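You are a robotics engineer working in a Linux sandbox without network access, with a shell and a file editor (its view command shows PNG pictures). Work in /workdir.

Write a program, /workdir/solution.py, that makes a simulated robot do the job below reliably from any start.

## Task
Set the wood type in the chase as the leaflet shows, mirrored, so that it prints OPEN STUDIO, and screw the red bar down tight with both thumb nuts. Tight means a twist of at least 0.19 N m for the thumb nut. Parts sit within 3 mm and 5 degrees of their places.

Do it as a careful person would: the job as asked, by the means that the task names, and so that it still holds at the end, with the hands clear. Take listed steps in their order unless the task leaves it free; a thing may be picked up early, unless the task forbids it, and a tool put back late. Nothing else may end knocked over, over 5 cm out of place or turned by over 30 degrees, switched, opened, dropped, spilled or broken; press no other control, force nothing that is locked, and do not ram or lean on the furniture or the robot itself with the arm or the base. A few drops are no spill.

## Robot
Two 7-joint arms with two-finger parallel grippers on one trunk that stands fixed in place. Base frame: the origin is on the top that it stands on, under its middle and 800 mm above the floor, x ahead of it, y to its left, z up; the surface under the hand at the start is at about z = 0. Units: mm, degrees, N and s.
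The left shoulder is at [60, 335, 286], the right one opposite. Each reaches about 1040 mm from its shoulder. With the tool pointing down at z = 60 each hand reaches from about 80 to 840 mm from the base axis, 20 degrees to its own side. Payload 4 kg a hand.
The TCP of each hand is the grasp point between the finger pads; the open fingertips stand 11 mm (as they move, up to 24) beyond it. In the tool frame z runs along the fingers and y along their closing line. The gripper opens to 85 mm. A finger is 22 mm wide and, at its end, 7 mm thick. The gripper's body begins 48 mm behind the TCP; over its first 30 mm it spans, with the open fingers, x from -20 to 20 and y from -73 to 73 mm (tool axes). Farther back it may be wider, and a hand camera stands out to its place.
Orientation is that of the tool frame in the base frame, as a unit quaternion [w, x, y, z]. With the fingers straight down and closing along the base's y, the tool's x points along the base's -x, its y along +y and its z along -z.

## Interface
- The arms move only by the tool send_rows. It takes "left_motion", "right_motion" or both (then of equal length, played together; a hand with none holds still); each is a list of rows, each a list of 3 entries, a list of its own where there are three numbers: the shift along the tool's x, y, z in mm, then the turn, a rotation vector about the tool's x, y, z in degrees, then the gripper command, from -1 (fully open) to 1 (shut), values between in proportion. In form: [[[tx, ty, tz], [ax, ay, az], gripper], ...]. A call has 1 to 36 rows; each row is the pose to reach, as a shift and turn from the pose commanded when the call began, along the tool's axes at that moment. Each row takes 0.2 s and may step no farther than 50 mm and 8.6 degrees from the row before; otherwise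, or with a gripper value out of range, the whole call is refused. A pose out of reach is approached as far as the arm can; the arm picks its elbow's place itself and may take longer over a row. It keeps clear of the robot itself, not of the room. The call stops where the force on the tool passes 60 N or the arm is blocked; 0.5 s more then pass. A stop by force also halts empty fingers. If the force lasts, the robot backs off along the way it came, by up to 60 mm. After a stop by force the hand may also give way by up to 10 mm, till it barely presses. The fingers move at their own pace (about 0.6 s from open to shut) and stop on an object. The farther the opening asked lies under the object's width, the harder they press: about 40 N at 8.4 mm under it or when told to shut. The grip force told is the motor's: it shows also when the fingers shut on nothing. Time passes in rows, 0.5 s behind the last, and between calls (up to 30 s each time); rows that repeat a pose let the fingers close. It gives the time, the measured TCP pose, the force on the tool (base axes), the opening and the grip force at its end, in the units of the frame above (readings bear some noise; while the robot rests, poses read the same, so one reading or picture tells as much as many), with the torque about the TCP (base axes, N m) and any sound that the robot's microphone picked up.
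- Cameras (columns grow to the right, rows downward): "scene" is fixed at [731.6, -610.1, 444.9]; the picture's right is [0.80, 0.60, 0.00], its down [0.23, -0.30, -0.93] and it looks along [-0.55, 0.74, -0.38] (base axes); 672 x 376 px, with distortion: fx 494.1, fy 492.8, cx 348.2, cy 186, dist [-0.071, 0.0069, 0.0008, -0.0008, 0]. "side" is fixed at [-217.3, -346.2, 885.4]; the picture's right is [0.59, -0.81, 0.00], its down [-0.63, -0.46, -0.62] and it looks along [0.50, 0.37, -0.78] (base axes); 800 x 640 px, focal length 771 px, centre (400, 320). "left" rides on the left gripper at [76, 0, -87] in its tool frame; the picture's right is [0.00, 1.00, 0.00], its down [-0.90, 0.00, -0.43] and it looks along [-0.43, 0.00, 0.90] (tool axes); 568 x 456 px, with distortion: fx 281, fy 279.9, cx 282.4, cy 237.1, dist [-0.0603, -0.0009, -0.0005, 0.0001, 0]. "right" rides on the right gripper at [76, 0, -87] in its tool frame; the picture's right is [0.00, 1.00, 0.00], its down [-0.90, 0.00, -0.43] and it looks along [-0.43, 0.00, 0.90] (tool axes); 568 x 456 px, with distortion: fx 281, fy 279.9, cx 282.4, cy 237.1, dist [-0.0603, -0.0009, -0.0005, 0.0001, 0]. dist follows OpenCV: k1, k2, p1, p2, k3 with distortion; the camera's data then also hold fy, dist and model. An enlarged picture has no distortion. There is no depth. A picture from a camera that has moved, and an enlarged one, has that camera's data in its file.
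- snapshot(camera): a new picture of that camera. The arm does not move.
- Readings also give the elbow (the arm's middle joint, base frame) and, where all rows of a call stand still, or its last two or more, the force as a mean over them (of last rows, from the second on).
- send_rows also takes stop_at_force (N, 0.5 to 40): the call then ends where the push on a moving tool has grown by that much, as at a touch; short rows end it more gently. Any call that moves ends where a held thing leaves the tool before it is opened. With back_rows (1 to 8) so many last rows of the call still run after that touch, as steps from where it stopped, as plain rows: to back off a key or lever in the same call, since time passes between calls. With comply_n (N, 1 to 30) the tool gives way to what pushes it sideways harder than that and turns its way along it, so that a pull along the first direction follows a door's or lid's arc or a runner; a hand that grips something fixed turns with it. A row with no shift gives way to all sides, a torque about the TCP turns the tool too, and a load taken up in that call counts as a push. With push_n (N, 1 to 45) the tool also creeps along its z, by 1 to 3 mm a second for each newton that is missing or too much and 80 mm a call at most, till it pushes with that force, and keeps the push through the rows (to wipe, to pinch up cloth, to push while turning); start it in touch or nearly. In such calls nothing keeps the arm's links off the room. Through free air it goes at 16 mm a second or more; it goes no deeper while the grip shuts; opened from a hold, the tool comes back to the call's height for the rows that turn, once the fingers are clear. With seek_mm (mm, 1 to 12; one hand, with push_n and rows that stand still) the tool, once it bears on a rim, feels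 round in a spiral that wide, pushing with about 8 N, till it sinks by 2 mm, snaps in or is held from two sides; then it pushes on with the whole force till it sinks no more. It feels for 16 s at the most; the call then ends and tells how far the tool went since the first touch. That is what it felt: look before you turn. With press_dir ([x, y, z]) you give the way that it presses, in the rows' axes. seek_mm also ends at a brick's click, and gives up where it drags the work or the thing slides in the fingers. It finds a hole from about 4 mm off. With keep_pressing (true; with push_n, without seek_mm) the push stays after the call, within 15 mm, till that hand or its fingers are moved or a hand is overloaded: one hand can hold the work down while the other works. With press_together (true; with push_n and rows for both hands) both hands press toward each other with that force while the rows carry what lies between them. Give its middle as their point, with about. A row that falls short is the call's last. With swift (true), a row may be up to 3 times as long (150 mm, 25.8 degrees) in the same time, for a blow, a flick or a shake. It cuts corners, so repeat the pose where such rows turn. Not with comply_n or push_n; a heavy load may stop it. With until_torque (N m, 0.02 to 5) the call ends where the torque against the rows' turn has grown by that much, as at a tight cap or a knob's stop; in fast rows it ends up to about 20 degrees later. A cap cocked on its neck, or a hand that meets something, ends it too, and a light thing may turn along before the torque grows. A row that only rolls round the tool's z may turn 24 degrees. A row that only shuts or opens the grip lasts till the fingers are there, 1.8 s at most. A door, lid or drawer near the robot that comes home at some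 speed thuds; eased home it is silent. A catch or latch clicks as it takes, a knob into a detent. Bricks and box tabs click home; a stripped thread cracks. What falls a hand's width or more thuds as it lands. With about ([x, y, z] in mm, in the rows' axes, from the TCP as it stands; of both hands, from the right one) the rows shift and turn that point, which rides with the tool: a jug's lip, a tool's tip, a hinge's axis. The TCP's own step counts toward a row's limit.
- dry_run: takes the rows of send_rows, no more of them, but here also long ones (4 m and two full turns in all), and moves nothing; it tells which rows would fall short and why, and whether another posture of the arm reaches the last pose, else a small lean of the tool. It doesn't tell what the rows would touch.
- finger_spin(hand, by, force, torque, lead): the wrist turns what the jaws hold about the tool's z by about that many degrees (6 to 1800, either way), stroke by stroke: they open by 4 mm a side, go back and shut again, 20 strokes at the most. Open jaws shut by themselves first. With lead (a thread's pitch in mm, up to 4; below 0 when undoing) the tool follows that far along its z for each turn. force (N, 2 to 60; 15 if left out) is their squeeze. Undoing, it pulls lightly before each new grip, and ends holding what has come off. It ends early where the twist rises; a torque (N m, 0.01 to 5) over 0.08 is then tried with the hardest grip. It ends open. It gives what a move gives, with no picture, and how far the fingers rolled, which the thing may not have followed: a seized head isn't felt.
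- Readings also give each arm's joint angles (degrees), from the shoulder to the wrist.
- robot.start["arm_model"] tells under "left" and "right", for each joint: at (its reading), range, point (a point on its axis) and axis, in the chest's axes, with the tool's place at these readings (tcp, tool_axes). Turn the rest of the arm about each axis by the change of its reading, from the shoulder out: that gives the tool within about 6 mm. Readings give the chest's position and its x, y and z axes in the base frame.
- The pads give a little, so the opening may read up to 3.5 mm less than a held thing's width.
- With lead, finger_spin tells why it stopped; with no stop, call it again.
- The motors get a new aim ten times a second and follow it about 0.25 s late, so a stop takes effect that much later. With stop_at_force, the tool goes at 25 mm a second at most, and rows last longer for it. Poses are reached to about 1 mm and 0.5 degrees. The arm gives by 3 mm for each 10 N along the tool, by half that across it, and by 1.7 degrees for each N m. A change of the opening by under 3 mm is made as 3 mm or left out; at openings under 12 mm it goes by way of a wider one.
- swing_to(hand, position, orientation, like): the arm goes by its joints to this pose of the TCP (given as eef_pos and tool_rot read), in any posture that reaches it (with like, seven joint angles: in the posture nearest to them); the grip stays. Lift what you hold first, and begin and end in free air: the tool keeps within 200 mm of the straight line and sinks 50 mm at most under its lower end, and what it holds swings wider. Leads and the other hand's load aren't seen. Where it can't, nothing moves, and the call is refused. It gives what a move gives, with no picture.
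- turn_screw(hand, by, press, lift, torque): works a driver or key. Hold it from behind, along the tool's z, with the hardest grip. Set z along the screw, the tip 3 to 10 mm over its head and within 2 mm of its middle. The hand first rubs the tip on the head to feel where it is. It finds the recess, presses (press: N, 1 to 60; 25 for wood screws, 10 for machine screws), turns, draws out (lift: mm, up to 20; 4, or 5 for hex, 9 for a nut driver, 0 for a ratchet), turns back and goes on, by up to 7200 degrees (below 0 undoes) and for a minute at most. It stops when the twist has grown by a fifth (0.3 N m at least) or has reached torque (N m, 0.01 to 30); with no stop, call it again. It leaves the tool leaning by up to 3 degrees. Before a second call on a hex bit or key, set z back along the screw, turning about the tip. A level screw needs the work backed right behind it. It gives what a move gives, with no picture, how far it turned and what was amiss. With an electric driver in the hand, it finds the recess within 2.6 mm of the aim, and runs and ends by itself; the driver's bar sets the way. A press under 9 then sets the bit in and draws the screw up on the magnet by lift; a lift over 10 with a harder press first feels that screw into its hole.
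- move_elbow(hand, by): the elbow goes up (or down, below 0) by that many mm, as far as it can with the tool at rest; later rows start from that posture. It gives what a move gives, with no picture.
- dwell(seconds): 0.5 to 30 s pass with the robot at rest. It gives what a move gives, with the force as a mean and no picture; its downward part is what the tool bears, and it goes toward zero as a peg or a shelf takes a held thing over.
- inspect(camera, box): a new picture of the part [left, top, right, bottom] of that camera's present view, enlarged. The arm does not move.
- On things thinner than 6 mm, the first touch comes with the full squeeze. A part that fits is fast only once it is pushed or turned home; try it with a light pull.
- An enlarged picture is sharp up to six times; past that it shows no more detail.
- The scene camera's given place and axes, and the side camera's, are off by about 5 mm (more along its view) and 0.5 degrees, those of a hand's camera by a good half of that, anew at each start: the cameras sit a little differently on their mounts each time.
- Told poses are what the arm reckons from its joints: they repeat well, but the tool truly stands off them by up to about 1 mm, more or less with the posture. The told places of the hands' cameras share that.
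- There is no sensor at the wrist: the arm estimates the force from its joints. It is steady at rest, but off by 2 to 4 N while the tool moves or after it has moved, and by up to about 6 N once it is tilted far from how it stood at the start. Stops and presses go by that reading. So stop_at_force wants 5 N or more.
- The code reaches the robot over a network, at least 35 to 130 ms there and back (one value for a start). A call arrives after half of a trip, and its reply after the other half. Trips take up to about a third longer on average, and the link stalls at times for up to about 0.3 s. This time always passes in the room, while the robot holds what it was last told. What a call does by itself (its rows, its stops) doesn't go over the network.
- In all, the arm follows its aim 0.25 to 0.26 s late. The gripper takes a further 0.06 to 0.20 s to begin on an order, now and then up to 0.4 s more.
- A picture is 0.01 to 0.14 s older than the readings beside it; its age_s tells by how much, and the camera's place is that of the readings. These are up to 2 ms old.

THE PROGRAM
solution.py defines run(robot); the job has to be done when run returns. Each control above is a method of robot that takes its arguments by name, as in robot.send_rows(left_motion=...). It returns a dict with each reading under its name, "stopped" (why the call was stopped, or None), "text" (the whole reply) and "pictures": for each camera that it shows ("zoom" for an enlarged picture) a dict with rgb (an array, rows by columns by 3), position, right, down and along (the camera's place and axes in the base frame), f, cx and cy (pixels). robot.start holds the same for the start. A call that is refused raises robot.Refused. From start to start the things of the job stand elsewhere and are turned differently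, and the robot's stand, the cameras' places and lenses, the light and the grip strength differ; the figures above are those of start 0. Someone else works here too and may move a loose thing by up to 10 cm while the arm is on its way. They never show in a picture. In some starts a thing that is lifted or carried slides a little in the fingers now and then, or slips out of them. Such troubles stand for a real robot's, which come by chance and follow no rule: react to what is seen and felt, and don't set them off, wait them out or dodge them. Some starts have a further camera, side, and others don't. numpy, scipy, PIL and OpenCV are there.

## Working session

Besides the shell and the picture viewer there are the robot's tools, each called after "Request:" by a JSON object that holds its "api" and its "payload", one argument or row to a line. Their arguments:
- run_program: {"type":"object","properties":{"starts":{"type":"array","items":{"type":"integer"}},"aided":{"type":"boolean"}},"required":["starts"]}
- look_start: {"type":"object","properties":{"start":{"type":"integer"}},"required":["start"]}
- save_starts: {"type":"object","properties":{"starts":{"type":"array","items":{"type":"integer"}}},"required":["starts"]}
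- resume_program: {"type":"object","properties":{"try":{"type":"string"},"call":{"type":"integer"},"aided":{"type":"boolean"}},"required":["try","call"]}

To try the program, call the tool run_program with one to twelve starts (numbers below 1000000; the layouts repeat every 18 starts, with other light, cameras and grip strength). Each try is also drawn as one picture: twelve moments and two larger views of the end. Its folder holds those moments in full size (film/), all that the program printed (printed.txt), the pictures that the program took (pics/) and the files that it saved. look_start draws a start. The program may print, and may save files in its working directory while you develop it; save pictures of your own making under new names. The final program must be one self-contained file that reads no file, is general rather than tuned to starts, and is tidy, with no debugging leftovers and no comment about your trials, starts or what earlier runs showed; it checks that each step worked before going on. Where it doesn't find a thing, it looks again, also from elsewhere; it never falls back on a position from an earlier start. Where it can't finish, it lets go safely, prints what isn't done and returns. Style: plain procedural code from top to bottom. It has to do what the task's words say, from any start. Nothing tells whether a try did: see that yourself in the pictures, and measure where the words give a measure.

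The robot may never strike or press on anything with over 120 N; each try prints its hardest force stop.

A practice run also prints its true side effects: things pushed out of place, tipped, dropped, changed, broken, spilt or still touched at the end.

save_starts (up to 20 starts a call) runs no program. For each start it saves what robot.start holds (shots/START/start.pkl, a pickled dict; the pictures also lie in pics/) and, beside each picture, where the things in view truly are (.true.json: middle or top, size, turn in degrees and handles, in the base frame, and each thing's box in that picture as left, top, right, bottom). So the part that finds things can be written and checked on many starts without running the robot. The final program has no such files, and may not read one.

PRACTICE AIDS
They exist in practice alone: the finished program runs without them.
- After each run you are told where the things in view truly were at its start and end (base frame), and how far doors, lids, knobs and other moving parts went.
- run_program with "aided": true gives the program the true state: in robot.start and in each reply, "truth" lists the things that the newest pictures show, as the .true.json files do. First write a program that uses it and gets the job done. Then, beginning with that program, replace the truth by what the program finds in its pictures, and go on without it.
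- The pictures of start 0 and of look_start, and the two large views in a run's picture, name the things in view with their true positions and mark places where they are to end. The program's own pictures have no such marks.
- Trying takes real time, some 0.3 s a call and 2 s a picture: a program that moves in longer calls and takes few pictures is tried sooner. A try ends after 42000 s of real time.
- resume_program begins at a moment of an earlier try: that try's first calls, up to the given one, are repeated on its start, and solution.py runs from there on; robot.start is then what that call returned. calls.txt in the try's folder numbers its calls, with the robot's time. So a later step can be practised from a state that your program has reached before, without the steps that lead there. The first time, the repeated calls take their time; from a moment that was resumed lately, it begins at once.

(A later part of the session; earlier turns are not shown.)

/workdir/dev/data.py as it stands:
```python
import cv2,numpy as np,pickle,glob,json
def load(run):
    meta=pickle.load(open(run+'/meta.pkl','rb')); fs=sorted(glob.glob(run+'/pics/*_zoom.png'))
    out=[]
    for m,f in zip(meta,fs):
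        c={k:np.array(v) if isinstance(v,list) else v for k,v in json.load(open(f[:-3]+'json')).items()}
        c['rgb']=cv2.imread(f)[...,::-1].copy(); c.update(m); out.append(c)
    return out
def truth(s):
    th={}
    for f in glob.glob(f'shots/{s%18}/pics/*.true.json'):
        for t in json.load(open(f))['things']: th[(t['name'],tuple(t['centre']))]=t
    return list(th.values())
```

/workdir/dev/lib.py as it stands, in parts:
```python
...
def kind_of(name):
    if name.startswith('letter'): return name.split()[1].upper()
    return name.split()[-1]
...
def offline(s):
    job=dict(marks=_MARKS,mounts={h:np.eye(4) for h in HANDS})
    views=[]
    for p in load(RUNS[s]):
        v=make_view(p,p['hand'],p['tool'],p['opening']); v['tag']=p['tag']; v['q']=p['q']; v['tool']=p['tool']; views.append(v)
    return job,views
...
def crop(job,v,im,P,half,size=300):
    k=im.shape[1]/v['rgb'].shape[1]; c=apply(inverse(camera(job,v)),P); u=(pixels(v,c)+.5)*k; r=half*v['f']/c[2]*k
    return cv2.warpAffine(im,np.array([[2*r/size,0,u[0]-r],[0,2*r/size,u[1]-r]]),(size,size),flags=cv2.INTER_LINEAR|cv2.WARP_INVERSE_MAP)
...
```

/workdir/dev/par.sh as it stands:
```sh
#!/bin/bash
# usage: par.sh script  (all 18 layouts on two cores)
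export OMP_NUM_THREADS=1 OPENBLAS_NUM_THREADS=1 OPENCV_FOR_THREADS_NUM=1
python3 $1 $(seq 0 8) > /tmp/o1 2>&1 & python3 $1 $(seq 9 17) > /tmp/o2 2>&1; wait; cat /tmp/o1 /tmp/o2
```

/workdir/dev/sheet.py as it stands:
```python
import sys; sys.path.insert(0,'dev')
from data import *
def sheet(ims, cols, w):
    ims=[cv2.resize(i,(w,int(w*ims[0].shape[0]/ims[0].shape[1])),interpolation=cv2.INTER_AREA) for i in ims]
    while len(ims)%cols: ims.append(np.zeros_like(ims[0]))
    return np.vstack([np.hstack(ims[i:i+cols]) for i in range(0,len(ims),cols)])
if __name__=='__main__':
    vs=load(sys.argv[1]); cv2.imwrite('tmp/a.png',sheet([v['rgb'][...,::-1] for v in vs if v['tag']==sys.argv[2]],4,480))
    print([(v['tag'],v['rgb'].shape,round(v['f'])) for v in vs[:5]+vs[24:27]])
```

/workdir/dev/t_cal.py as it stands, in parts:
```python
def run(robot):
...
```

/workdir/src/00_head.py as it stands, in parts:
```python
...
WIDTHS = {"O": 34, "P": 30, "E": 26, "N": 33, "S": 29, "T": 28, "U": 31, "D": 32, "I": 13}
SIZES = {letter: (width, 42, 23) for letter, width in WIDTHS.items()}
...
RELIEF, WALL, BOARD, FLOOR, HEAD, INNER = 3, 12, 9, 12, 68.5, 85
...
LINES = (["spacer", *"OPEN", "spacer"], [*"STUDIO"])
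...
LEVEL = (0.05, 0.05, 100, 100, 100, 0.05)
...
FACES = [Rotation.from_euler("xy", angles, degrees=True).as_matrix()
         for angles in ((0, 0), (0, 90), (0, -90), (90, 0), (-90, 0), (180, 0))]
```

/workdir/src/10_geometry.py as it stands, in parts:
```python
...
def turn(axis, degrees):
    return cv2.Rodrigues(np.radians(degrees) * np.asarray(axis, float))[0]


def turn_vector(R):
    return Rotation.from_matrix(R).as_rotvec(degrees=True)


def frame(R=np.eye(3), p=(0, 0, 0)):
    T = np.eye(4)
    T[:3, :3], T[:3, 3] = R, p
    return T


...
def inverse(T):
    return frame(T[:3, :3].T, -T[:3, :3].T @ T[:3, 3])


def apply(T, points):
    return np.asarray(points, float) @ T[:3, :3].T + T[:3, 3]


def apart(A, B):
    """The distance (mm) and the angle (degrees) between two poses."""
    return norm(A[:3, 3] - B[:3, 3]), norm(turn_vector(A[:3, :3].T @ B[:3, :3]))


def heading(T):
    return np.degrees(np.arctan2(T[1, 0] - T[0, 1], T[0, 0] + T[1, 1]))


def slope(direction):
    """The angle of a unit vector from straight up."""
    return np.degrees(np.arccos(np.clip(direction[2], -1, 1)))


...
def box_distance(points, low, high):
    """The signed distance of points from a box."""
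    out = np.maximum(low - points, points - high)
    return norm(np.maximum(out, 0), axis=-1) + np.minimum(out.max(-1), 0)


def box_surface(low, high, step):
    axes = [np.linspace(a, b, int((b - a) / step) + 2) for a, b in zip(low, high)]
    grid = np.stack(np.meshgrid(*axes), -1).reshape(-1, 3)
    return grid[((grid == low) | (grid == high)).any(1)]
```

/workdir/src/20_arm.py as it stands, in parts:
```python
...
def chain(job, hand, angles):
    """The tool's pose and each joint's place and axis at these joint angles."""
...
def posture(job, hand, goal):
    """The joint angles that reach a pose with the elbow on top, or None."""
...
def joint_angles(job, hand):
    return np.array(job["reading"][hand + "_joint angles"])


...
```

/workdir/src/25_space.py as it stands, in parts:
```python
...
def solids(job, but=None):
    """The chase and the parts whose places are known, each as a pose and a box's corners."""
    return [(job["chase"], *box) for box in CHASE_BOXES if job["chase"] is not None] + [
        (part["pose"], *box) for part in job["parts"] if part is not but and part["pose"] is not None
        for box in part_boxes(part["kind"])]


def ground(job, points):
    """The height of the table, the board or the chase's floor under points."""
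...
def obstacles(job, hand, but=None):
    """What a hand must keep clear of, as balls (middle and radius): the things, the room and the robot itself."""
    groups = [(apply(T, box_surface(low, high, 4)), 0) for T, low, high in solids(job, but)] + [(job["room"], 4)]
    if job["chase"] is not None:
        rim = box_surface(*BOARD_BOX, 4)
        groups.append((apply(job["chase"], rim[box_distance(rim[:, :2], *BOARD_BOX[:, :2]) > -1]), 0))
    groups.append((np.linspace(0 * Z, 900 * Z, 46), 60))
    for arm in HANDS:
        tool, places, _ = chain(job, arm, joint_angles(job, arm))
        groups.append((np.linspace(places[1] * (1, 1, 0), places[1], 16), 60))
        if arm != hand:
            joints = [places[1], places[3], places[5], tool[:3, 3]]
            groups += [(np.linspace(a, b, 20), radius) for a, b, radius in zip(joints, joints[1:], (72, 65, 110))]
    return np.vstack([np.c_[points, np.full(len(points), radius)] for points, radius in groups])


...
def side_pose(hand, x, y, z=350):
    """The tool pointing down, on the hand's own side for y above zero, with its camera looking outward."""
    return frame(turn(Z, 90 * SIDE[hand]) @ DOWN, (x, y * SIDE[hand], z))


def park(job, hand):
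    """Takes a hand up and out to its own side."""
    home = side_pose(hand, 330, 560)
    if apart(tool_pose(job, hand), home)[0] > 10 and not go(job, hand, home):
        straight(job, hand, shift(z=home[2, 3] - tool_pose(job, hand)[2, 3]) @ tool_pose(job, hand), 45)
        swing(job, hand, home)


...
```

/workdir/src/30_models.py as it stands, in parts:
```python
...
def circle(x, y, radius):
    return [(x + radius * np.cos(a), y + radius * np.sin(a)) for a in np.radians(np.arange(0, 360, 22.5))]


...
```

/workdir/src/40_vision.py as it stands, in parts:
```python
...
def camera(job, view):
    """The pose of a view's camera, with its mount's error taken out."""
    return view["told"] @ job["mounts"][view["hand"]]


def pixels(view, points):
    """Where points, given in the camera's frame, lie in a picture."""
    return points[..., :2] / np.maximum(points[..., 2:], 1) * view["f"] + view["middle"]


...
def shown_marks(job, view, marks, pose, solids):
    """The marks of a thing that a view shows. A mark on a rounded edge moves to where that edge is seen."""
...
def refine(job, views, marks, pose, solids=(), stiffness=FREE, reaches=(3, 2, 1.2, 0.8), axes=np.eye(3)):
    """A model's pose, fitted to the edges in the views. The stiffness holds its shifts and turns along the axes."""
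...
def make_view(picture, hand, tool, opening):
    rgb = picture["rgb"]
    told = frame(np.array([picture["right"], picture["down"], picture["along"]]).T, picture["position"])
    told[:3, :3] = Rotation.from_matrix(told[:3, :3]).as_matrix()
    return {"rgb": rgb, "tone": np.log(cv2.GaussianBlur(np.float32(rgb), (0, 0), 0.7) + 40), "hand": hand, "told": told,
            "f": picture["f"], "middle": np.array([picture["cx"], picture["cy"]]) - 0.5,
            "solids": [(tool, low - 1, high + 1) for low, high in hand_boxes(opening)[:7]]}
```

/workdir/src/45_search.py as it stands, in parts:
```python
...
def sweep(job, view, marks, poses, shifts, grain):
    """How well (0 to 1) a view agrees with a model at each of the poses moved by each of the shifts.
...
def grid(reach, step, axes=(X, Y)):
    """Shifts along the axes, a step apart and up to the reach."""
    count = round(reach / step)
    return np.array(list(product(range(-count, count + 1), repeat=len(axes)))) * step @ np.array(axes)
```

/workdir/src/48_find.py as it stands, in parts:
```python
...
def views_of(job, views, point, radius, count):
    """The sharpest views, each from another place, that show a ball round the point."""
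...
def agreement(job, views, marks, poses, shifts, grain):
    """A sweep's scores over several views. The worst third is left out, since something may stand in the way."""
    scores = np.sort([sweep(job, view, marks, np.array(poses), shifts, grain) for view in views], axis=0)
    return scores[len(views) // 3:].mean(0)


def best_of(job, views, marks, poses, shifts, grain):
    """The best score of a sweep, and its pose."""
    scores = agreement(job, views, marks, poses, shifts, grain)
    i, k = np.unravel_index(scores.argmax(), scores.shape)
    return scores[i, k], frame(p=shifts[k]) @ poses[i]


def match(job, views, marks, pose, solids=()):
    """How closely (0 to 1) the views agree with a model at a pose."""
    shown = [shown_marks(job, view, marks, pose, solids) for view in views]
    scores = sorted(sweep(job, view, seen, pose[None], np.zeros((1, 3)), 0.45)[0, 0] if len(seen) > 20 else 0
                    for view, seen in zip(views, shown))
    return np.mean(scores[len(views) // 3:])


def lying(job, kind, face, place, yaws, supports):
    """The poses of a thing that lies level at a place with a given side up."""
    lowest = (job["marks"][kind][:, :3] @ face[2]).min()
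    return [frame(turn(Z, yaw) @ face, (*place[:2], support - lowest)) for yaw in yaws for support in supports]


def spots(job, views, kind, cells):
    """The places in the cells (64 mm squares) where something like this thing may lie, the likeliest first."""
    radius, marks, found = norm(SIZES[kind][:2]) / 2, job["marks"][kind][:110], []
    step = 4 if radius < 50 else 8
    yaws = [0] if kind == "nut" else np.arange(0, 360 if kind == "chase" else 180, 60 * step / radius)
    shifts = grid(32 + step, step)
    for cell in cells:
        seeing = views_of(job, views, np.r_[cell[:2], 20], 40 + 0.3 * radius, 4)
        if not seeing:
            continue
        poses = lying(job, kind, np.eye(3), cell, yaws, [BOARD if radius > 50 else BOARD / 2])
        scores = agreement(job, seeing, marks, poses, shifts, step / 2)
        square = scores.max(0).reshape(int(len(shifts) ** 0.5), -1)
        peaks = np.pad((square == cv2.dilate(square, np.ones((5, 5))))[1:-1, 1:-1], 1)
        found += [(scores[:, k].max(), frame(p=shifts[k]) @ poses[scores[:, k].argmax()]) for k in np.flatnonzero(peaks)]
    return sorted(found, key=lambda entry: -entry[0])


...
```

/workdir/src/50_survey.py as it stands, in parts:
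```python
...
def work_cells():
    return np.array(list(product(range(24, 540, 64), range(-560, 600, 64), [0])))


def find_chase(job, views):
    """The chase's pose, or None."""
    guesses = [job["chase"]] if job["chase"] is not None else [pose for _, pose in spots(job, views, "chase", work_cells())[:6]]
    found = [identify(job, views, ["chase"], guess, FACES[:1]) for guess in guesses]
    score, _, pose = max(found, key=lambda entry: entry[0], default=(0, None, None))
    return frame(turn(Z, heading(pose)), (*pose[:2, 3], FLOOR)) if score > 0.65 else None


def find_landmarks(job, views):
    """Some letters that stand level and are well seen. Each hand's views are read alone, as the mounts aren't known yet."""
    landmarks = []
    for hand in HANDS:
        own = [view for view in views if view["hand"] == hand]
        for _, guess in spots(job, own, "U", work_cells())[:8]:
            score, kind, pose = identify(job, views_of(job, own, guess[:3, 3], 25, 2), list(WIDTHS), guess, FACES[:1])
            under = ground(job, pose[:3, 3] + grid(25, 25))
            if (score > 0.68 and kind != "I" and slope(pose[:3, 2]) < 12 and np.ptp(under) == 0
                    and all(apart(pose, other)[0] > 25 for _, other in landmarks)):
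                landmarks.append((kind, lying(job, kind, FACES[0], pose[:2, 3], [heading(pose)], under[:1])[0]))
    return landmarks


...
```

```bash
cd /workdir
python3 - <<'E'
import re
s=open('src/48_find.py').read()
i=s.index('def spots(')
s=s[:i]+'''def spots(job, views, kind, face, cells):
    """The poses in the cells (64 mm squares) where something like this thing may lie, the likeliest first."""
    radius, marks, found = norm(SIZES[kind][:2]) / 2, job["marks"][kind][:110], []
    step = 4 if radius < 50 else 8
    yaws = np.arange(0, 360 if kind == "chase" else 180, 60 * step / radius)
    shifts = grid(32 + step, step)
    for cell in cells:
        seeing = views_of(job, views, cell + 15 * Z, 40 + 0.3 * radius, 4)
        if not seeing:
            continue
        poses = lying(job, kind, face, cell, yaws, cell[2:])
        scores = agreement(job, seeing, marks, poses, shifts, step / 2)
        square = scores.max(0).reshape(int(len(shifts) ** 0.5), -1)
        peaks = np.pad((square == cv2.dilate(square, np.ones((5, 5))))[1:-1, 1:-1], 1)
        found += [(scores[:, k].max(), frame(p=shifts[k]) @ poses[scores[:, k].argmax()]) for k in np.flatnonzero(peaks)]
    return [pose for _, pose in sorted(found, key=lambda entry: -entry[0])]


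def identify(job, views, options, guess, solids=()):
    """Which of the options (a kind and the side that is up) lies about at the guess: its score, kind and pose."""
    radius = norm(SIZES[options[0][0]][:2]) / 2
    views = views_of(job, views, guess[:3, 3], min(radius, 40), 5)
    if not views:
        return 0, options[0][0], guess
    sectors, shifts = [np.arange(a, a + 90, 10) for a in range(0, 360, 90)], grid(9, 3)
    if radius > 50:
        yaw = np.degrees(np.arctan2(guess[1, 0], guess[0, 0]))
        sectors, shifts = [yaw + a + np.arange(-8, 9, 2) for a in (0, 180)], grid(15, 3)
    rough = []
    for (kind, face), yaws in product(options, sectors):
        support = guess[2, 3] + (job["marks"][kind][:, :3] @ face[2]).min()
        poses = lying(job, kind, face, guess[:2, 3], yaws, np.maximum(support + np.array([-4.5, 4.5]), 0))
        rough.append((*best_of(job, views[:3], job["marks"][kind][:150], poses, shifts, 1.5), kind))
    found = []
    for _, pose, kind in sorted(rough, key=lambda entry: -entry[0])[:8]:
        marks = job["marks"][kind]
        for tilts, yaw, grain in ((grid(52, 13) if kind == "nut" else grid(30, 15), 10, 1.5), (grid(5, 5), 4, 0.9)):
            poses = [frame(turn(tilt + k * yaw * Z, min(20 / radius, 1)) @ pose[:3, :3], pose[:3, 3])
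                     for tilt in tilts for k in (-1, 0, 1)]
            pose = best_of(job, views[:4], marks[:160], poses, grid(4 * grain, 2 * grain, np.eye(3)), grain)[1]
        pose = refine(job, views, marks, pose, solids, reaches=(2, 1.5, 1, 0.8))
        found.append((match(job, views, marks, pose, solids), kind, pose))
    return max(found, key=lambda entry: entry[0])
'''
open('src/48_find.py','w').write(s)

s=open('src/50_survey.py').read()
s=s.replace('range(-560, 600, 64), [0])))','range(-560, 600, 64), [BOARD / 2])))')
s=s.replace('''    guesses = [job["chase"]] if job["chase"] is not None else [pose for _, pose in spots(job, views, "chase", work_cells())[:6]]
    found = [identify(job, views, ["chase"], guess, FACES[:1]) for guess in guesses]
''','''    guesses = spots(job, views, "chase", FACES[0], work_cells() * (1, 1, 2))[:6] if job["chase"] is None else [job["chase"]]
    found = [identify(job, views, [("chase", FACES[0])], guess) for guess in guesses]
''')
s=s.replace('''        for _, guess in spots(job, own, "U", work_cells())[:8]:
            score, kind, pose = identify(job, views_of(job, own, guess[:3, 3], 25, 2), list(WIDTHS), guess, FACES[:1])
''','''        for guess in spots(job, own, "U", FACES[0], work_cells())[:8]:
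            score, kind, pose = identify(job, views_of(job, own, guess[:3, 3], 25, 2), list(product(WIDTHS, FACES[:1])), guess)
''')
open('src/50_survey.py','w').write(s)

s=open('src/25_space.py').read()
s=s.replace('''        tool, places, _ = chain(job, arm, joint_angles(job, arm))
''','''        tool, places, _ = chain(job, arm, posture(job, arm, parking(arm)))
''').replace('''as balls (middle and radius): the things, the room and the robot itself."""''','''as balls (middle and radius): the things, the room and the parked robot."""''')
s=s.replace('''def park(job, hand):
    """Takes a hand up and out to its own side."""
    home = side_pose(hand, 330, 560)
''','''def parking(hand):
    return side_pose(hand, 330, 560)


def park(job, hand):
    """Takes a hand up and out to its own side."""
    home = parking(hand)
''')
open('src/25_space.py','w').write(s)
E
cat > src/60_parts.py <<'E'


# ---------------------------------------------------------------- keeping track of the parts

def sides(kind):
    """The ways in which a kind of part can lie, as options for identify."""
    return [(kind, FACES[k]) for k in {"spacer": (0, 1, 3), "strip": (0, 3), "bar": (0,), "nut": (0, 3)}.get(kind, range(6))]


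def outline(kind, pose):
    half = np.array(SIZES[kind]) / 2
    return apply(pose, np.c_[np.tile(circle(0, 0, half[0]), (2, 1)), np.repeat([-half[2], half[2]], 16)]
                 if kind == "nut" else box_surface(-half, half, 4))


def screens(job, but):
    """The solids that may hide a part, shrunk so that they don't hide what touches them."""
    return [(T, low + 0.6, high - 0.6) for T, low, high in solids(job, but)]


def taken(job, points, margin, but=None):
    """Whether any of the points lies within a margin of the chase or a known part."""
    return any(box_distance(apply(inverse(T), points), low, high).min() < margin for T, low, high in solids(job, but))


def over_chase(job, pose, margin=0):
    return (np.abs(apply(inverse(job["chase"]), pose[:3, 3])[:2]) < np.array(SIZES["chase"][:2]) / 2 + margin).all()


def plausible(job, kind, pose, but=None):
    """Whether a part can rest like this: on the ground or on another thing, and inside of nothing."""
    points = outline(kind, pose)
    height = (points[:, 2] - ground(job, points)).min()
    return height > -4 and (height < 4 or taken(job, points, 2, but)) and not taken(job, apply(pose, np.zeros((1, 3))), 3, but)


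def levelled(job, views, part, pose):
    """The pose fitted again as standing flat on the ground, if it all but does. A part without a face gets its z up."""
    kind = part["kind"]
    if kind not in WIDTHS and pose[2, 2] < 0:
        pose = pose @ frame(turn(Y, 180))
    level = lying(job, kind, FACES[0], pose[:2, 3], [heading(pose)], ground(job, pose[None, :3, 3]))[0]
    distance, angle = apart(level, pose)
    if distance > 1.5 or angle > 3.5:
        return pose
    return refine(job, views, job["marks"][kind], level, screens(job, part), LEVEL, (1.2, 0.8, 0.6))


def lost_kinds(job):
    return sorted({part["kind"] for part in job["parts"] if part["pose"] is None})


def find_parts(job, views, cells):
    """Looks in the cells for the parts whose places aren't known: for plain cases first, then with any side up."""
    for least in (0.76, 0.55):
        letters = [(kind, FACES[0]) for kind in lost_kinds(job) if kind in WIDTHS and kind != "I"]
        searches = [(option, [option], 6) for kind in lost_kinds(job) for option in sides(kind)]
        if least > 0.6:
            searches = [((kind, FACES[0]), [(kind, FACES[0])], 8) for kind in lost_kinds(job) if kind not in dict(letters)]
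            searches += [(("U", FACES[0]), letters, len(letters) + 5)] * bool(letters)
        found = []
        for (kind, face), options, count in searches:
            tried = [place for name, place in job["false"] if name == kind]
            count += len(tried)
            for guess in spots(job, views, kind, face, cells):
                if len(tried) < count and not taken(job, guess[None, :3, 3], 2) and all(
                        norm(guess[:3, 3] - place) > 14 for place in tried):
                    tried.append(guess[:3, 3])
                    found.append(identify(job, views, options, guess, screens(job, None)))
        for score, kind, pose in sorted(found, key=lambda entry: -entry[0]):
            waiting = [part for part in job["parts"] if part["kind"] == kind and part["pose"] is None]
            note("   cand", kind, score, pose[:3, 3], round(slope(pose[:3, 2])), bool(waiting), plausible(job, kind, pose))
            if score > least and waiting and plausible(job, kind, pose):
                waiting[0].update(pose=levelled(job, views_of(job, views, pose[:3, 3], 25, 5), waiting[0], pose), sure=False)
E
cat >> dev/lib.py <<'E'
VERBOSE=[False]
def note(*a):
    if VERBOSE[0]: print(*[round(float(x),2) if isinstance(x,(float,np.floating)) else x for x in a],flush=True)
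def show(T): return np.r_[T[:3,3],turn_vector(T[:3,:3])]
KINDS=[*LINES[0],*LINES[1],'strip','bar','nut','nut']
def from_run(run,upto=None):
    """job (state at the last picture) and views of a run"""
    data=load(run); last=data[-1 if upto is None else upto]; s=int(run.split('start')[1])
    start=pickle.load(open('/workdir/shots/%d/start.pkl'%(s%18),'rb'))
    class R: pass
    R.start=start
    job=dict(marks=_MARKS,mounts=last['mounts'],chase=last['chase'],parts=[dict(kind=k,pose=None,sure=False) for k in KINDS],false=[],held=None,robot=R,reading=start,room=np.zeros((0,3)))
    views=[]
    for p in data:
        v=make_view(p,p['hand'],p['tool'],p['opening']); v.update({k:p[k] for k in ('tag','q','tool','parts','held','chase')}); views.append(v)
        for y in (-335,335): v['solids'].append((frame(p=(60,y,286)),-np.r_[42,42,286],np.full(3,42)))
    return job,views,s
def true_parts(s):
    out=[]
    for t in truth(s):
        k=kind_of(t['name']) if 'centre' in t else None
        if k in KINDS: out.append((k,np.array(t['centre']),t['yaw']))
    return out
E
cat > /tmp/t1.py <<'E'
exec(open('/workdir/dev/lib.py').read())
job,views,s=from_run('runs/014_start7')
VERBOSE[0]=True
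t=time.time(); find_parts(job,views[:48],work_cells()); print(time.time()-t)
T=true_parts(s)
for p in job['parts']:
    if p['pose'] is None: print(p['kind'],'LOST'); continue
    k,c,y=min([x for x in T if x[0]==p['kind']],key=lambda x:norm(x[1]-p['pose'][:3,3]))
    print(k,p['pose'][:3,3]-c,round((heading(p['pose'])-y+180)%360-180),round(slope(p['pose'][:3,2])))
E
python3 /tmp/t1.py
```

```text
   cand bar 0.92 [416.71 262.64  12.86] 0 True True
   cand O 0.85 [246.71 324.73  20.08] 0 True True
   cand O 0.84 [246.87 260.62  20.48] 0 True True
   cand U 0.83 [ 386.89 -100.41   20.01] 1 True True
   cand E 0.82 [246.81 196.85  19.96] 0 True True
   cand I 0.81 [331.  196.9  19.7] 1 True True
   cand S 0.78 [ 186.93 -201.89   15.15] 14 True True
   cand D 0.77 [ 280.07 -188.99   20.8 ] 1 True True
   cand nut 0.76 [422.66 438.89   6.  ] 2 True True
   cand T 0.76 [330.69 261.11  20.  ] 4 True True
   cand nut 0.73 [472.89 -90.11  10.68] 44 True True
   cand N 0.72 [ 431.7  -239.28   19.77] 2 True True
   cand P 0.7 [ 359.95 -249.44   20.46] 1 True True
   cand I 0.69 [330.81 256.87  19.99] 29 False True
   cand I 0.66 [246.32 251.56  17.16] 5 False False
   cand I 0.65 [246.82 190.42  19.87] 1 False False
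   cand spacer 0.65 [ 135.05 -279.37    2.27] 29 True False
   cand I 0.64 [381.87 -99.77  22.09] 37 False False
   cand strip 0.63 [149.16 481.22   6.87] 8 True True
   cand I 0.61 [245.9  313.47  19.18] 13 False False
   cand strip 0.61 [197.45 100.13  14.17] 6 True True
   cand I 0.61 [ 393.24 -100.64   19.73] 29 False False
   cand T 0.6 [246.85 254.89  18.64] 25 True False
   cand strip 0.6 [59.95 69.8  -4.34] 9 True False
   cand nut 0.58 [ 570.06 -222.05   18.91] 73 True False
   cand nut 0.58 [ 559.84 -469.77   11.19] 59 True True
   cand nut 0.58 [ 570.3  -492.41   12.43] 63 True True
   cand strip 0.57 [ 48.34 109.19  -4.58] 5 True False
   cand strip 0.56 [ 57.55 127.36  -6.72] 3 True False
   cand spacer 0.56 [ -5.27 418.61  -5.86] 0 True False
   cand nut 0.56 [ 568.14 -510.86    6.56] 42 True False
   cand strip 0.56 [195.09 -26.14   6.13] 9 True False
   cand strip 0.56 [53.1  48.65  2.56] 5 True False
   cand spacer 0.56 [194.17  80.1   16.27] 13 True False
   cand nut 0.56 [ 562.68 -266.03   15.16] 58 True True
   cand spacer 0.55 [193.96  70.38  15.76] 25 True True
   cand I 0.55 [ 281.6  -180.18   15.25] 1 False False
   cand spacer 0.54 [ 263.59 -270.61   12.7 ] 7 True False
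   cand strip 0.54 [61.99 98.48 -1.7 ] 6 True False
   cand spacer 0.54 [548.52  22.54   9.92] 6 True True
   cand spacer 0.53 [ 193.75 -116.85   14.78] 6 True True
   cand D 0.53 [244.07 297.99  16.  ] 26 False False
   cand spacer 0.51 [ 313.73 -285.68   18.63] 16 True False
   cand nut 0.5 [ 540.25 -232.05   10.39] 71 True True
   cand bar 0.48 [416.69 174.52  16.83] 6 False False
   cand bar 0.47 [417.72 349.41   6.31] 8 False False
   cand E 0.46 [330.68 203.6   20.06] 1 False False
   cand D 0.39 [242.13 231.57   8.07] 20 False False
   cand bar 0.31 [555.56 242.06  -3.52] 16 False False
   cand bar 0.29 [547.26 159.19  17.06] 12 False True
   cand bar 0.26 [355.17 199.6   15.56] 2 False True
   cand bar 0.25 [370.63 243.58  15.85] 2 False True
   cand bar 0.24 [408.01  93.33  14.84] 3 False True
   cand T 0.79 [330.76 260.56  20.24] 0 True True
   cand nut 0.75 [ 546.55 -521.1    19.87] 112 True False
   cand nut 0.73 [472.94 -90.07  10.64] 44 True True
   cand nut 0.73 [472.89 -90.11  10.68] 44 False False
   cand N 0.72 [ 431.7  -239.29   19.84] 1 True True
   cand strip 0.7 [433.94  49.96  17.24] 95 True True
   cand P 0.7 [ 359.94 -249.44   20.43] 1 True True
   cand T 0.7 [330.98 260.49  17.9 ] 179 False False
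   cand spacer 0.68 [ 138.38 -274.24   16.15] 53 True True
   cand T 0.68 [245.36 320.12  12.32] 155 False False
   cand nut 0.66 [ 365.65 -532.91    7.25] 93 False False
   cand nut 0.65 [ 569.82 -452.31   12.  ] 112 False True
   cand T 0.65 [330.38 257.3   20.3 ] 19 False False
   cand nut 0.65 [ 557.81 -451.04   15.09] 112 False True
   cand spacer 0.65 [ 135.05 -279.37    2.27] 29 True False
   cand T 0.65 [330.59 255.11  19.33] 103 False False
   cand P 0.64 [330.37 262.09  20.16] 106 False False
   cand T 0.64 [330.34 257.3   16.38] 100 False False
   cand P 0.64 [330.19 256.55  15.51] 97 False False
   cand P 0.63 [330.05 262.21  19.84] 100 False False
   cand P 0.63 [391.84 -97.83  17.63] 89 False False
   cand spacer 0.63 [ 530.47 -405.53   17.58] 101 True True
   cand N 0.63 [329.94 265.94  11.99] 91 False False
   cand strip 0.63 [149.16 481.22   6.87] 8 False True
   cand T 0.63 [ 391.38 -101.13   18.84] 90 False False
   cand P 0.62 [330.62 260.46  18.69] 173 False False
   cand N 0.61 [391.73 -99.65   8.69] 91 False False
   cand spacer 0.61 [441.09 529.51  21.86] 84 False True
   cand strip 0.61 [59.79 39.36 -4.34] 78 False False
   cand strip 0.61 [197.45 100.13  14.17] 6 False True
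   cand spacer 0.6 [443.41 546.61   5.43] 98 False False
   cand strip 0.6 [59.95 69.8  -4.34] 9 False False
   cand N 0.6 [328.35 265.52  13.08] 92 False False
   cand N 0.59 [ 389.71 -101.55   14.52] 94 False False
   cand strip 0.59 [64.17 33.75  0.79] 76 False False
   cand P 0.59 [571.46  78.89  30.02] 67 False True
   cand N 0.59 [249.48 256.2   23.92] 159 False False
   cand T 0.59 [ 431.44 -236.2    19.07] 89 False False
   cand nut 0.58 [ 570.06 -222.05   18.91] 73 False False
   cand P 0.58 [332.94 266.17  15.44] 91 False False
   cand spacer 0.58 [198.11  80.55  21.03] 84 False True
   cand nut 0.58 [ 570.3  -492.41   12.43] 63 False True
   cand spacer 0.58 [ 41.14 276.67  25.24] 90 False True
   cand spacer 0.58 [ 39.2  274.98  23.26] 66 False True
   cand P 0.57 [247.56 319.47  16.96] 147 False False
   cand P 0.57 [ 431.41 -236.09   18.56] 88 False False
   cand strip 0.57 [ 48.34 109.19  -4.58] 5 False False
   cand N 0.57 [ 430.53 -233.54   11.64] 95 False False
   cand P 0.57 [ 390.75 -104.56   19.37] 89 False False
   cand T 0.57 [ 400.88 -536.23   16.59] 100 False True
   cand P 0.57 [241.09 267.99  22.86] 81 False False
   cand P 0.57 [324.83 266.04   8.58] 91 False False
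   cand N 0.57 [ 401.17 -524.43   17.31] 98 False False
   cand N 0.57 [330.95 262.78  18.01] 179 False False
   cand T 0.56 [328.76 254.    25.3 ] 95 False False
   cand spacer 0.56 [ -5.27 418.61  -5.86] 0 False False
   cand strip 0.56 [ 57.65 103.7   12.87] 89 False False
   cand nut 0.56 [ 568.14 -510.86    6.56] 42 False False
   cand spacer 0.56 [543.33  25.42  18.83] 117 False True
   cand spacer 0.56 [319.07 524.11  11.85] 83 False True
   cand strip 0.56 [53.1  48.65  2.56] 5 False False
   cand P 0.56 [ 399.84 -528.91   17.78] 92 False True
   cand spacer 0.56 [194.17  80.1   16.27] 13 False False
   cand T 0.56 [ 399.96 -546.06    5.4 ] 96 False False
   cand nut 0.56 [ 562.68 -266.03   15.16] 58 False True
   cand T 0.56 [ 400.04 -531.78    8.82] 99 False False
   cand N 0.55 [ 401.03 -525.86   17.93] 97 False False
   cand N 0.55 [ 400.14 -534.39    9.62] 90 False False
   cand strip 0.55 [ 58.65 124.1   12.67] 92 False False
   cand spacer 0.55 [193.96  70.38  15.76] 25 False True
   cand N 0.54 [ 431.1  -236.95   22.48] 83 False False
   cand strip 0.54 [61.99 98.48 -1.7 ] 6 False False
   cand T 0.54 [ 429.78 -235.33   23.45] 87 False False
   cand strip 0.54 [ 60.58 108.48  16.57] 100 False True
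   cand nut 0.54 [ 556.86 -218.22   20.02] 102 False False
   cand spacer 0.54 [548.52  22.54   9.92] 6 False True
   cand N 0.54 [330.27 265.93  17.06] 26 False False
   cand N 0.54 [391.91 -97.38  11.18] 91 False False
   cand spacer 0.53 [238.95 370.59  16.1 ] 80 False True
   cand N 0.53 [333.48 263.47  26.52] 85 False False
   cand T 0.53 [ 359.75 -248.79   18.75] 172 False False
   cand N 0.53 [ 384.01 -528.73   21.5 ] 94 False False
   cand T 0.53 [331.67 254.22  27.57] 97 False False
   cand N 0.53 [ 399.69 -514.73   27.2 ] 90 False True
   cand spacer 0.53 [541.5   24.37  23.81] 114 False True
   cand P 0.53 [ 432.14 -238.67   18.85] 174 False False
   cand T 0.53 [ 400.2  -527.24   16.29] 90 False False
   cand P 0.53 [330.99 263.94  17.8 ] 28 False False
   cand P 0.53 [ 429.63 -233.28   19.02] 93 False False
   cand N 0.52 [246.11 267.21  16.46] 23 False False
   cand N 0.52 [331.91 265.33  21.14] 93 False False
   cand T 0.52 [ 399.72 -514.37   25.92] 90 False True
   cand P 0.52 [ 359.91 -249.8    16.38] 178 False False
   cand spacer 0.52 [543.69 -85.32  19.89] 65 False False
   cand T 0.52 [ 385.71 -503.76   28.7 ] 90 False True
   cand P 0.52 [ 398.63 -496.94   35.95] 90 False False
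   cand N 0.51 [ 398.88 -493.54   40.97] 91 False False
   cand spacer 0.51 [ 313.73 -285.68   18.63] 16 False False
   cand P 0.51 [ 432.94 -237.11   16.62] 84 False False
   cand N 0.5 [ 357.49 -243.53   19.93] 90 False False
   cand T 0.5 [564.08 557.62  29.81] 80 False False
   cand T 0.5 [ 432.18 -238.85   18.99] 175 False False
   cand nut 0.5 [ 540.25 -232.05   10.39] 71 False True
   cand T 0.49 [ 430.31 -234.33   21.57] 33 False False
   cand N 0.49 [ 431.21 -232.89   17.76] 95 False False
   cand T 0.48 [ 358.51 -248.04   24.05] 100 False False
   cand T 0.48 [ 407.01 -507.1     7.25] 92 False False
   cand P 0.48 [ 431.24 -238.23   21.35] 1 False False
   cand N 0.48 [ 431.49 -239.14   17.9 ] 173 False False
   cand N 0.48 [569.71  67.08  39.38] 66 False False
   cand P 0.48 [ 359.41 -240.     17.47] 96 False False
   cand T 0.47 [ 433.04 -236.97   17.05] 84 False False
   cand P 0.47 [ 359.5  -244.44   15.76] 115 False False
   cand T 0.47 [ 365.11 -247.24   22.94] 99 False False
   cand P 0.47 [252.35 254.81  17.92] 26 False False
   cand T 0.46 [ 360.79 -248.88   20.56] 2 False False
   cand P 0.46 [ 399.44 -510.88   28.11] 93 False True
   cand P 0.46 [ 397.43 -527.85   19.15] 90 False True
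   cand P 0.46 [ 429.27 -237.71   13.64] 86 False False
   cand T 0.46 [ 359.47 -246.67   31.63] 120 False False
   cand T 0.46 [ 362.95 -248.94   16.2 ] 90 False False
   cand N 0.46 [ 360.33 -247.04   28.78] 84 False False
   cand P 0.46 [243.43 289.29  10.56] 20 False False
   cand T 0.45 [ 379.17 -500.02    5.71] 89 False False
   cand P 0.45 [ 365.61 -248.54   24.72] 99 False False
   cand P 0.45 [ 354.06 -246.34   12.98] 85 False False
   cand N 0.45 [ 361.96 -248.27   27.84] 95 False False
   cand P 0.44 [576.51  69.48  29.68] 95 False True
   cand T 0.44 [ 375.92 -487.99   12.45] 91 False False
   cand N 0.44 [ 359.99 -249.62   18.67] 7 False False
   cand P 0.43 [246.48 247.38  16.3 ] 155 False False
   cand T 0.43 [ 379.03 -493.15    7.99] 89 False False
   cand P 0.43 [ 384.34 -518.34   21.09] 92 False True
   cand N 0.42 [ 358.43 -247.97   12.29] 101 False False
   cand T 0.42 [ 383.91 -509.75   29.7 ] 92 False False
   cand P 0.42 [ 379.04 -493.89    6.27] 89 False False
   cand N 0.41 [ 375.95 -489.32   11.86] 91 False False
   cand N 0.4 [ 375.8  -479.94   13.35] 91 False False
   cand T 0.4 [242.03 306.91   9.79] 34 False False
   cand N 0.39 [246.33 226.74  16.43] 11 False False
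   cand T 0.38 [ 400.96 -521.37    5.98] 173 False False
   cand P 0.38 [ 403.72 -542.35    7.03] 179 False False
   cand T 0.38 [578.79  73.92  25.47] 7 False False
   cand N 0.37 [250.07 296.21  26.03] 151 False False
   cand N 0.37 [ 360.76 -248.48   19.72] 175 False False
   cand P 0.34 [ 401.95 -520.81    5.05] 4 False False
   cand T 0.33 [250.72 231.27  20.21] 175 False True
   cand N 0.33 [244.54 168.34   7.41] 11 False False
   cand N 0.31 [ 282.01 -196.49   22.33] 94 False False
   cand N 0.28 [328.38 197.58  11.98] 163 False False
80.90668988227844
spacer [-1.62  1.76  8.15] -11 53
O [-0.2   0.66 -0.5 ] 0 0
P [ 0.02  0.53 -0.5 ] 0 0
E [ 0.02  0.73 -0.5 ] 0 0
N [-0.3   0.71 -1.16] 0 1
spacer [  78.47 -256.53    0.58] 67 79
S [-0.07  1.11 -0.85] 0 14
T [-0.21  0.5  -0.5 ] 0 0
U [-0.16  0.61 -0.5 ] 0 0
D [ 0.05  1.07 -0.5 ] 0 0
I [ 0.07  0.7  -0.5 ] -180 0
O [-0.12  0.6  -0.5 ] 0 0
strip [-1.06 -0.04  0.24] -179 85
bar [-0.3   0.65 -0.5 ] 0 0
nut [-0.4   0.74 -0.5 ] 104 0
nut [-0.06  0.93 -0.36] 100 44
```

```bash
cd /workdir && cat > /tmp/t2.py <<'E'
exec(open('/workdir/dev/lib.py').read())
job,views,s=from_run('runs/014_start7'); views=views[:48]
ims=[]
for k,c,y in true_parts(s):
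    if k not in('spacer','strip'): continue
    pose=frame(turn(Z,y),c+(0,.6,0)); vs=views_of(job,views,c,min(norm(SIZES[k][:2])/2,40),5)
    pose=refine(job,vs,job['marks'][k],pose,stiffness=LEVEL)
    m=job['marks'][k]
    print(k,c,pose[:3,3],[round(float(match(job,[v],m,pose)),2) for v in vs])
    for v in vs:
        sh=shown_marks(job,v,m,pose,())
        print('   edge %.2f colour %.2f'%tuple(sweep(job,v,x,pose[None],np.zeros((1,3)),.45)[0,0]/w for x,w in((sh[sh[:,15]==0],.6),(sh[sh[:,15]>0],.4))),end='')
    print()
    g=spots(job,views,k,FACES[0],work_cells()); print('  rank',[i for i,p in enumerate(g) if norm(p[:2,3]-c[:2])<12][:3])
    for v in (vs+vs)[:5]: ims.append(crop(job,v,v['rgb'][...,::-1].copy(),c,45 if k=='spacer' else 100,260))
cv2.imwrite('/tmp/a.png',np.vstack([np.hstack(ims[i:i+5]) for i in range(0,len(ims),5)]))
E
python3 /tmp/t2.py
```

```text
spacer [ 452. -149.   17.] [ 451.67 -148.47   17.  ] [0.59, 0.84, 0.61, 0.77, 0.49]
   edge 0.66 colour 0.47   edge 0.80 colour 0.91   edge 0.71 colour 0.46   edge 0.67 colour 0.94   edge 0.56 colour 0.39
  rank [12]
spacer [ 140. -276.    8.] [ 140.09 -275.46    8.  ] [0.75, 0.7, 0.77, 0.82, 0.68]
   edge 0.68 colour 0.86   edge 0.64 colour 0.81   edge 0.67 colour 0.92   edge 0.70 colour 1.00   edge 0.55 colour 0.87
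  rank [0, 1]
strip [435.  50.  17.] [434.55  50.52  17.  ] [0.72, 0.76, 0.61, 0.83, 0.61]
   edge 0.76 colour 0.63   edge 0.77 colour 0.75   edge 0.74 colour 0.40   edge 0.74 colour 0.98   edge 0.82 colour 0.28
  rank [13, 40, 79]
```

View /tmp/a.png

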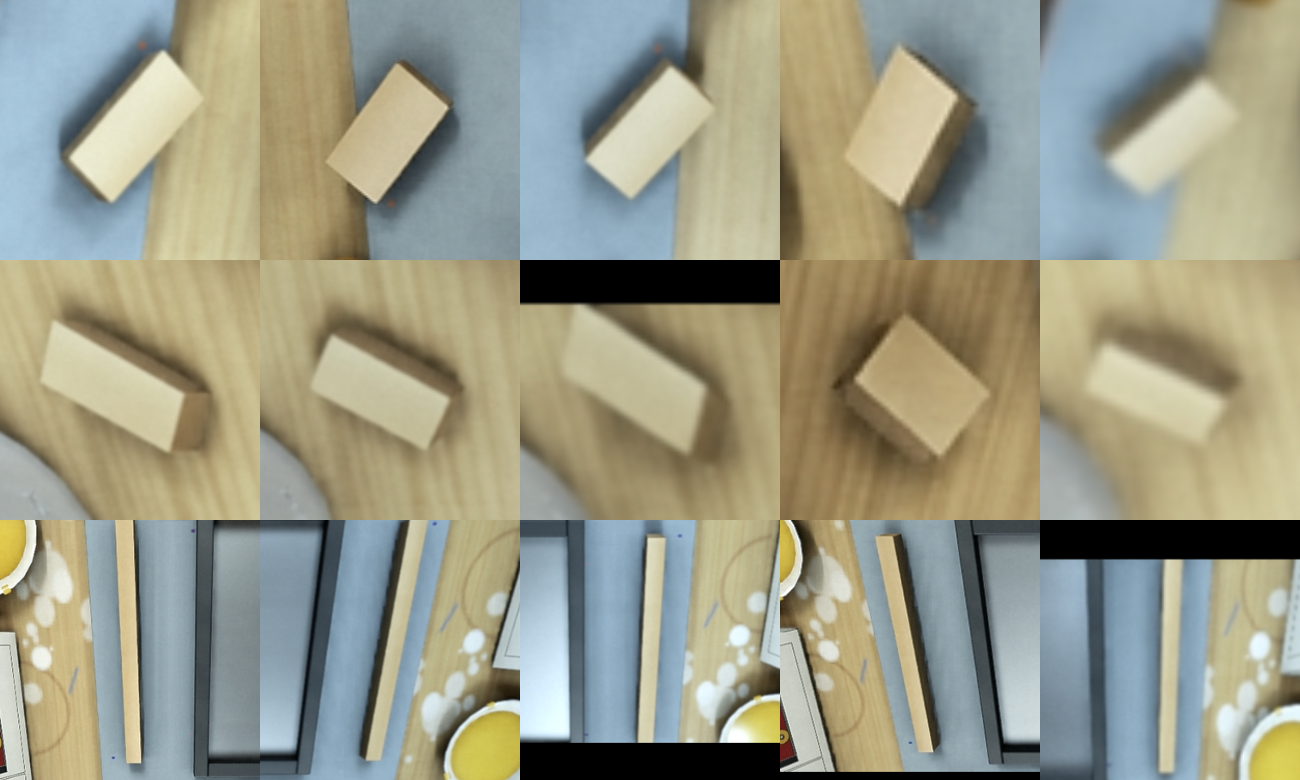

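```bash
cd /workdir && cat > /tmp/t3.py <<'E'
exec(open('/workdir/dev/lib.py').read())
for s in map(int,sys.argv[1:]):
    job,views=offline(s); c=pickle.load(open(f'tmp/cal{s}.pkl','rb')); job['chase'],job['mounts']=c[0],c[1]
    P=[];Tb=[]
    for k,c,y in true_parts(s):
        if k not in('spacer','strip'): continue
        for v in views_of(job,views,c,20,5):
            u=pixels(v,apply(inverse(camera(job,v)),c+8*Z)).astype(int); t=v['tone'][u[1],u[0]]; P.append((t[0],t[0]-t[1],t[1]-t[2]))
    for c in ((120,-120,0),(120,150,0),(300,-420,0),(100,450,0)):
        for v in views_of(job,views,np.array(c),20,3):
            u=pixels(v,apply(inverse(camera(job,v)),c)).astype(int); t=v['tone'][u[1],u[0]]; Tb.append((t[0],t[0]-t[1],t[1]-t[2]))
    P=np.array(P);Tb=np.array(Tb)
    print(s,'r',np.percentile(P[:,0],[0,50,100]),'u+v',np.percentile(P[:,1]+P[:,2],[0,15,50,100]),'u-.62v',np.percentile(P[:,1]-.62*P[:,2],[0,50,100]),'table',np.median(Tb,0))
E
./dev/par.sh /tmp/t3.py
```

```text
0 r [5.24 5.39 5.52] u+v [0.25 0.25 0.31 0.38] u-.62v [-0.05 -0.03 -0.02] table [5.24 0.1  0.25]
1 r [5.32 5.39 5.51] u+v [0.34 0.37 0.41 0.44] u-.62v [-0.06 -0.05 -0.04] table [5.31 0.15 0.33]
2 r [5.34 5.38 5.47] u+v [0.34 0.35 0.39 0.41] u-.62v [-0.07 -0.06 -0.05] table [5.3  0.13 0.31]
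3 r [5.12 5.34 5.45] u+v [0.31 0.34 0.39 0.43] u-.62v [-0.03 -0.01  0.01] table [5.26 0.15 0.29]
4 r [5.5  5.6  5.68] u+v [0.16 0.18 0.23 0.32] u-.62v [-0.08 -0.05 -0.04] table [5.5  0.08 0.25]
5 r [4.97 5.35 5.46] u+v [0.29 0.31 0.34 0.42] u-.62v [-0.08 -0.06 -0.04] table [5.35 0.11 0.28]
6 r [5.13 5.41 5.53] u+v [0.3  0.31 0.36 0.42] u-.62v [-0.05 -0.03  0.  ] table [5.33 0.14 0.28]
7 r [5.44 5.51 5.56] u+v [0.09 0.17 0.2  0.29] u-.62v [-0.08 -0.06 -0.04] table [5.42 0.06 0.24]
8 r [5.46 5.49 5.55] u+v [0.25 0.26 0.31 0.35] u-.62v [-0.04 -0.03 -0.03] table [5.44 0.12 0.27]
9 r [5.41 5.46 5.55] u+v [0.2  0.21 0.24 0.29] u-.62v [-0.05 -0.03 -0.01] table [5.45 0.08 0.19]
10 r [4.97 5.36 5.44] u+v [0.34 0.35 0.37 0.42] u-.62v [-0.04 -0.03 -0.02] table [5.29 0.16 0.31]
11 r [5.36 5.51 5.61] u+v [0.18 0.19 0.23 0.31] u-.62v [-0.06 -0.04 -0.03] table [5.4  0.09 0.24]
12 r [5.34 5.44 5.56] u+v [0.29 0.31 0.35 0.41] u-.62v [-0.11 -0.09 -0.06] table [5.32 0.12 0.32]
13 r [5.31 5.45 5.52] u+v [0.2  0.28 0.33 0.46] u-.62v [-0.1  -0.06 -0.03] table [5.37 0.08 0.28]
14 r [5.27 5.43 5.53] u+v [0.27 0.33 0.37 0.45] u-.62v [-0.09 -0.05 -0.03] table [5.37 0.13 0.31]
15 r [5.21 5.34 5.4 ] u+v [0.32 0.34 0.36 0.4 ] u-.62v [-0.07 -0.06 -0.04] table [5.27 0.13 0.31]
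16 r [5.13 5.44 5.51] u+v [0.28 0.29 0.36 0.49] u-.62v [-0.08 -0.06 -0.03] table [5.4  0.1  0.29]
17 r [5.38 5.45 5.57] u+v [0.17 0.22 0.3  0.38] u-.62v [-0.08 -0.07 -0.05] table [5.37 0.1  0.32]
```

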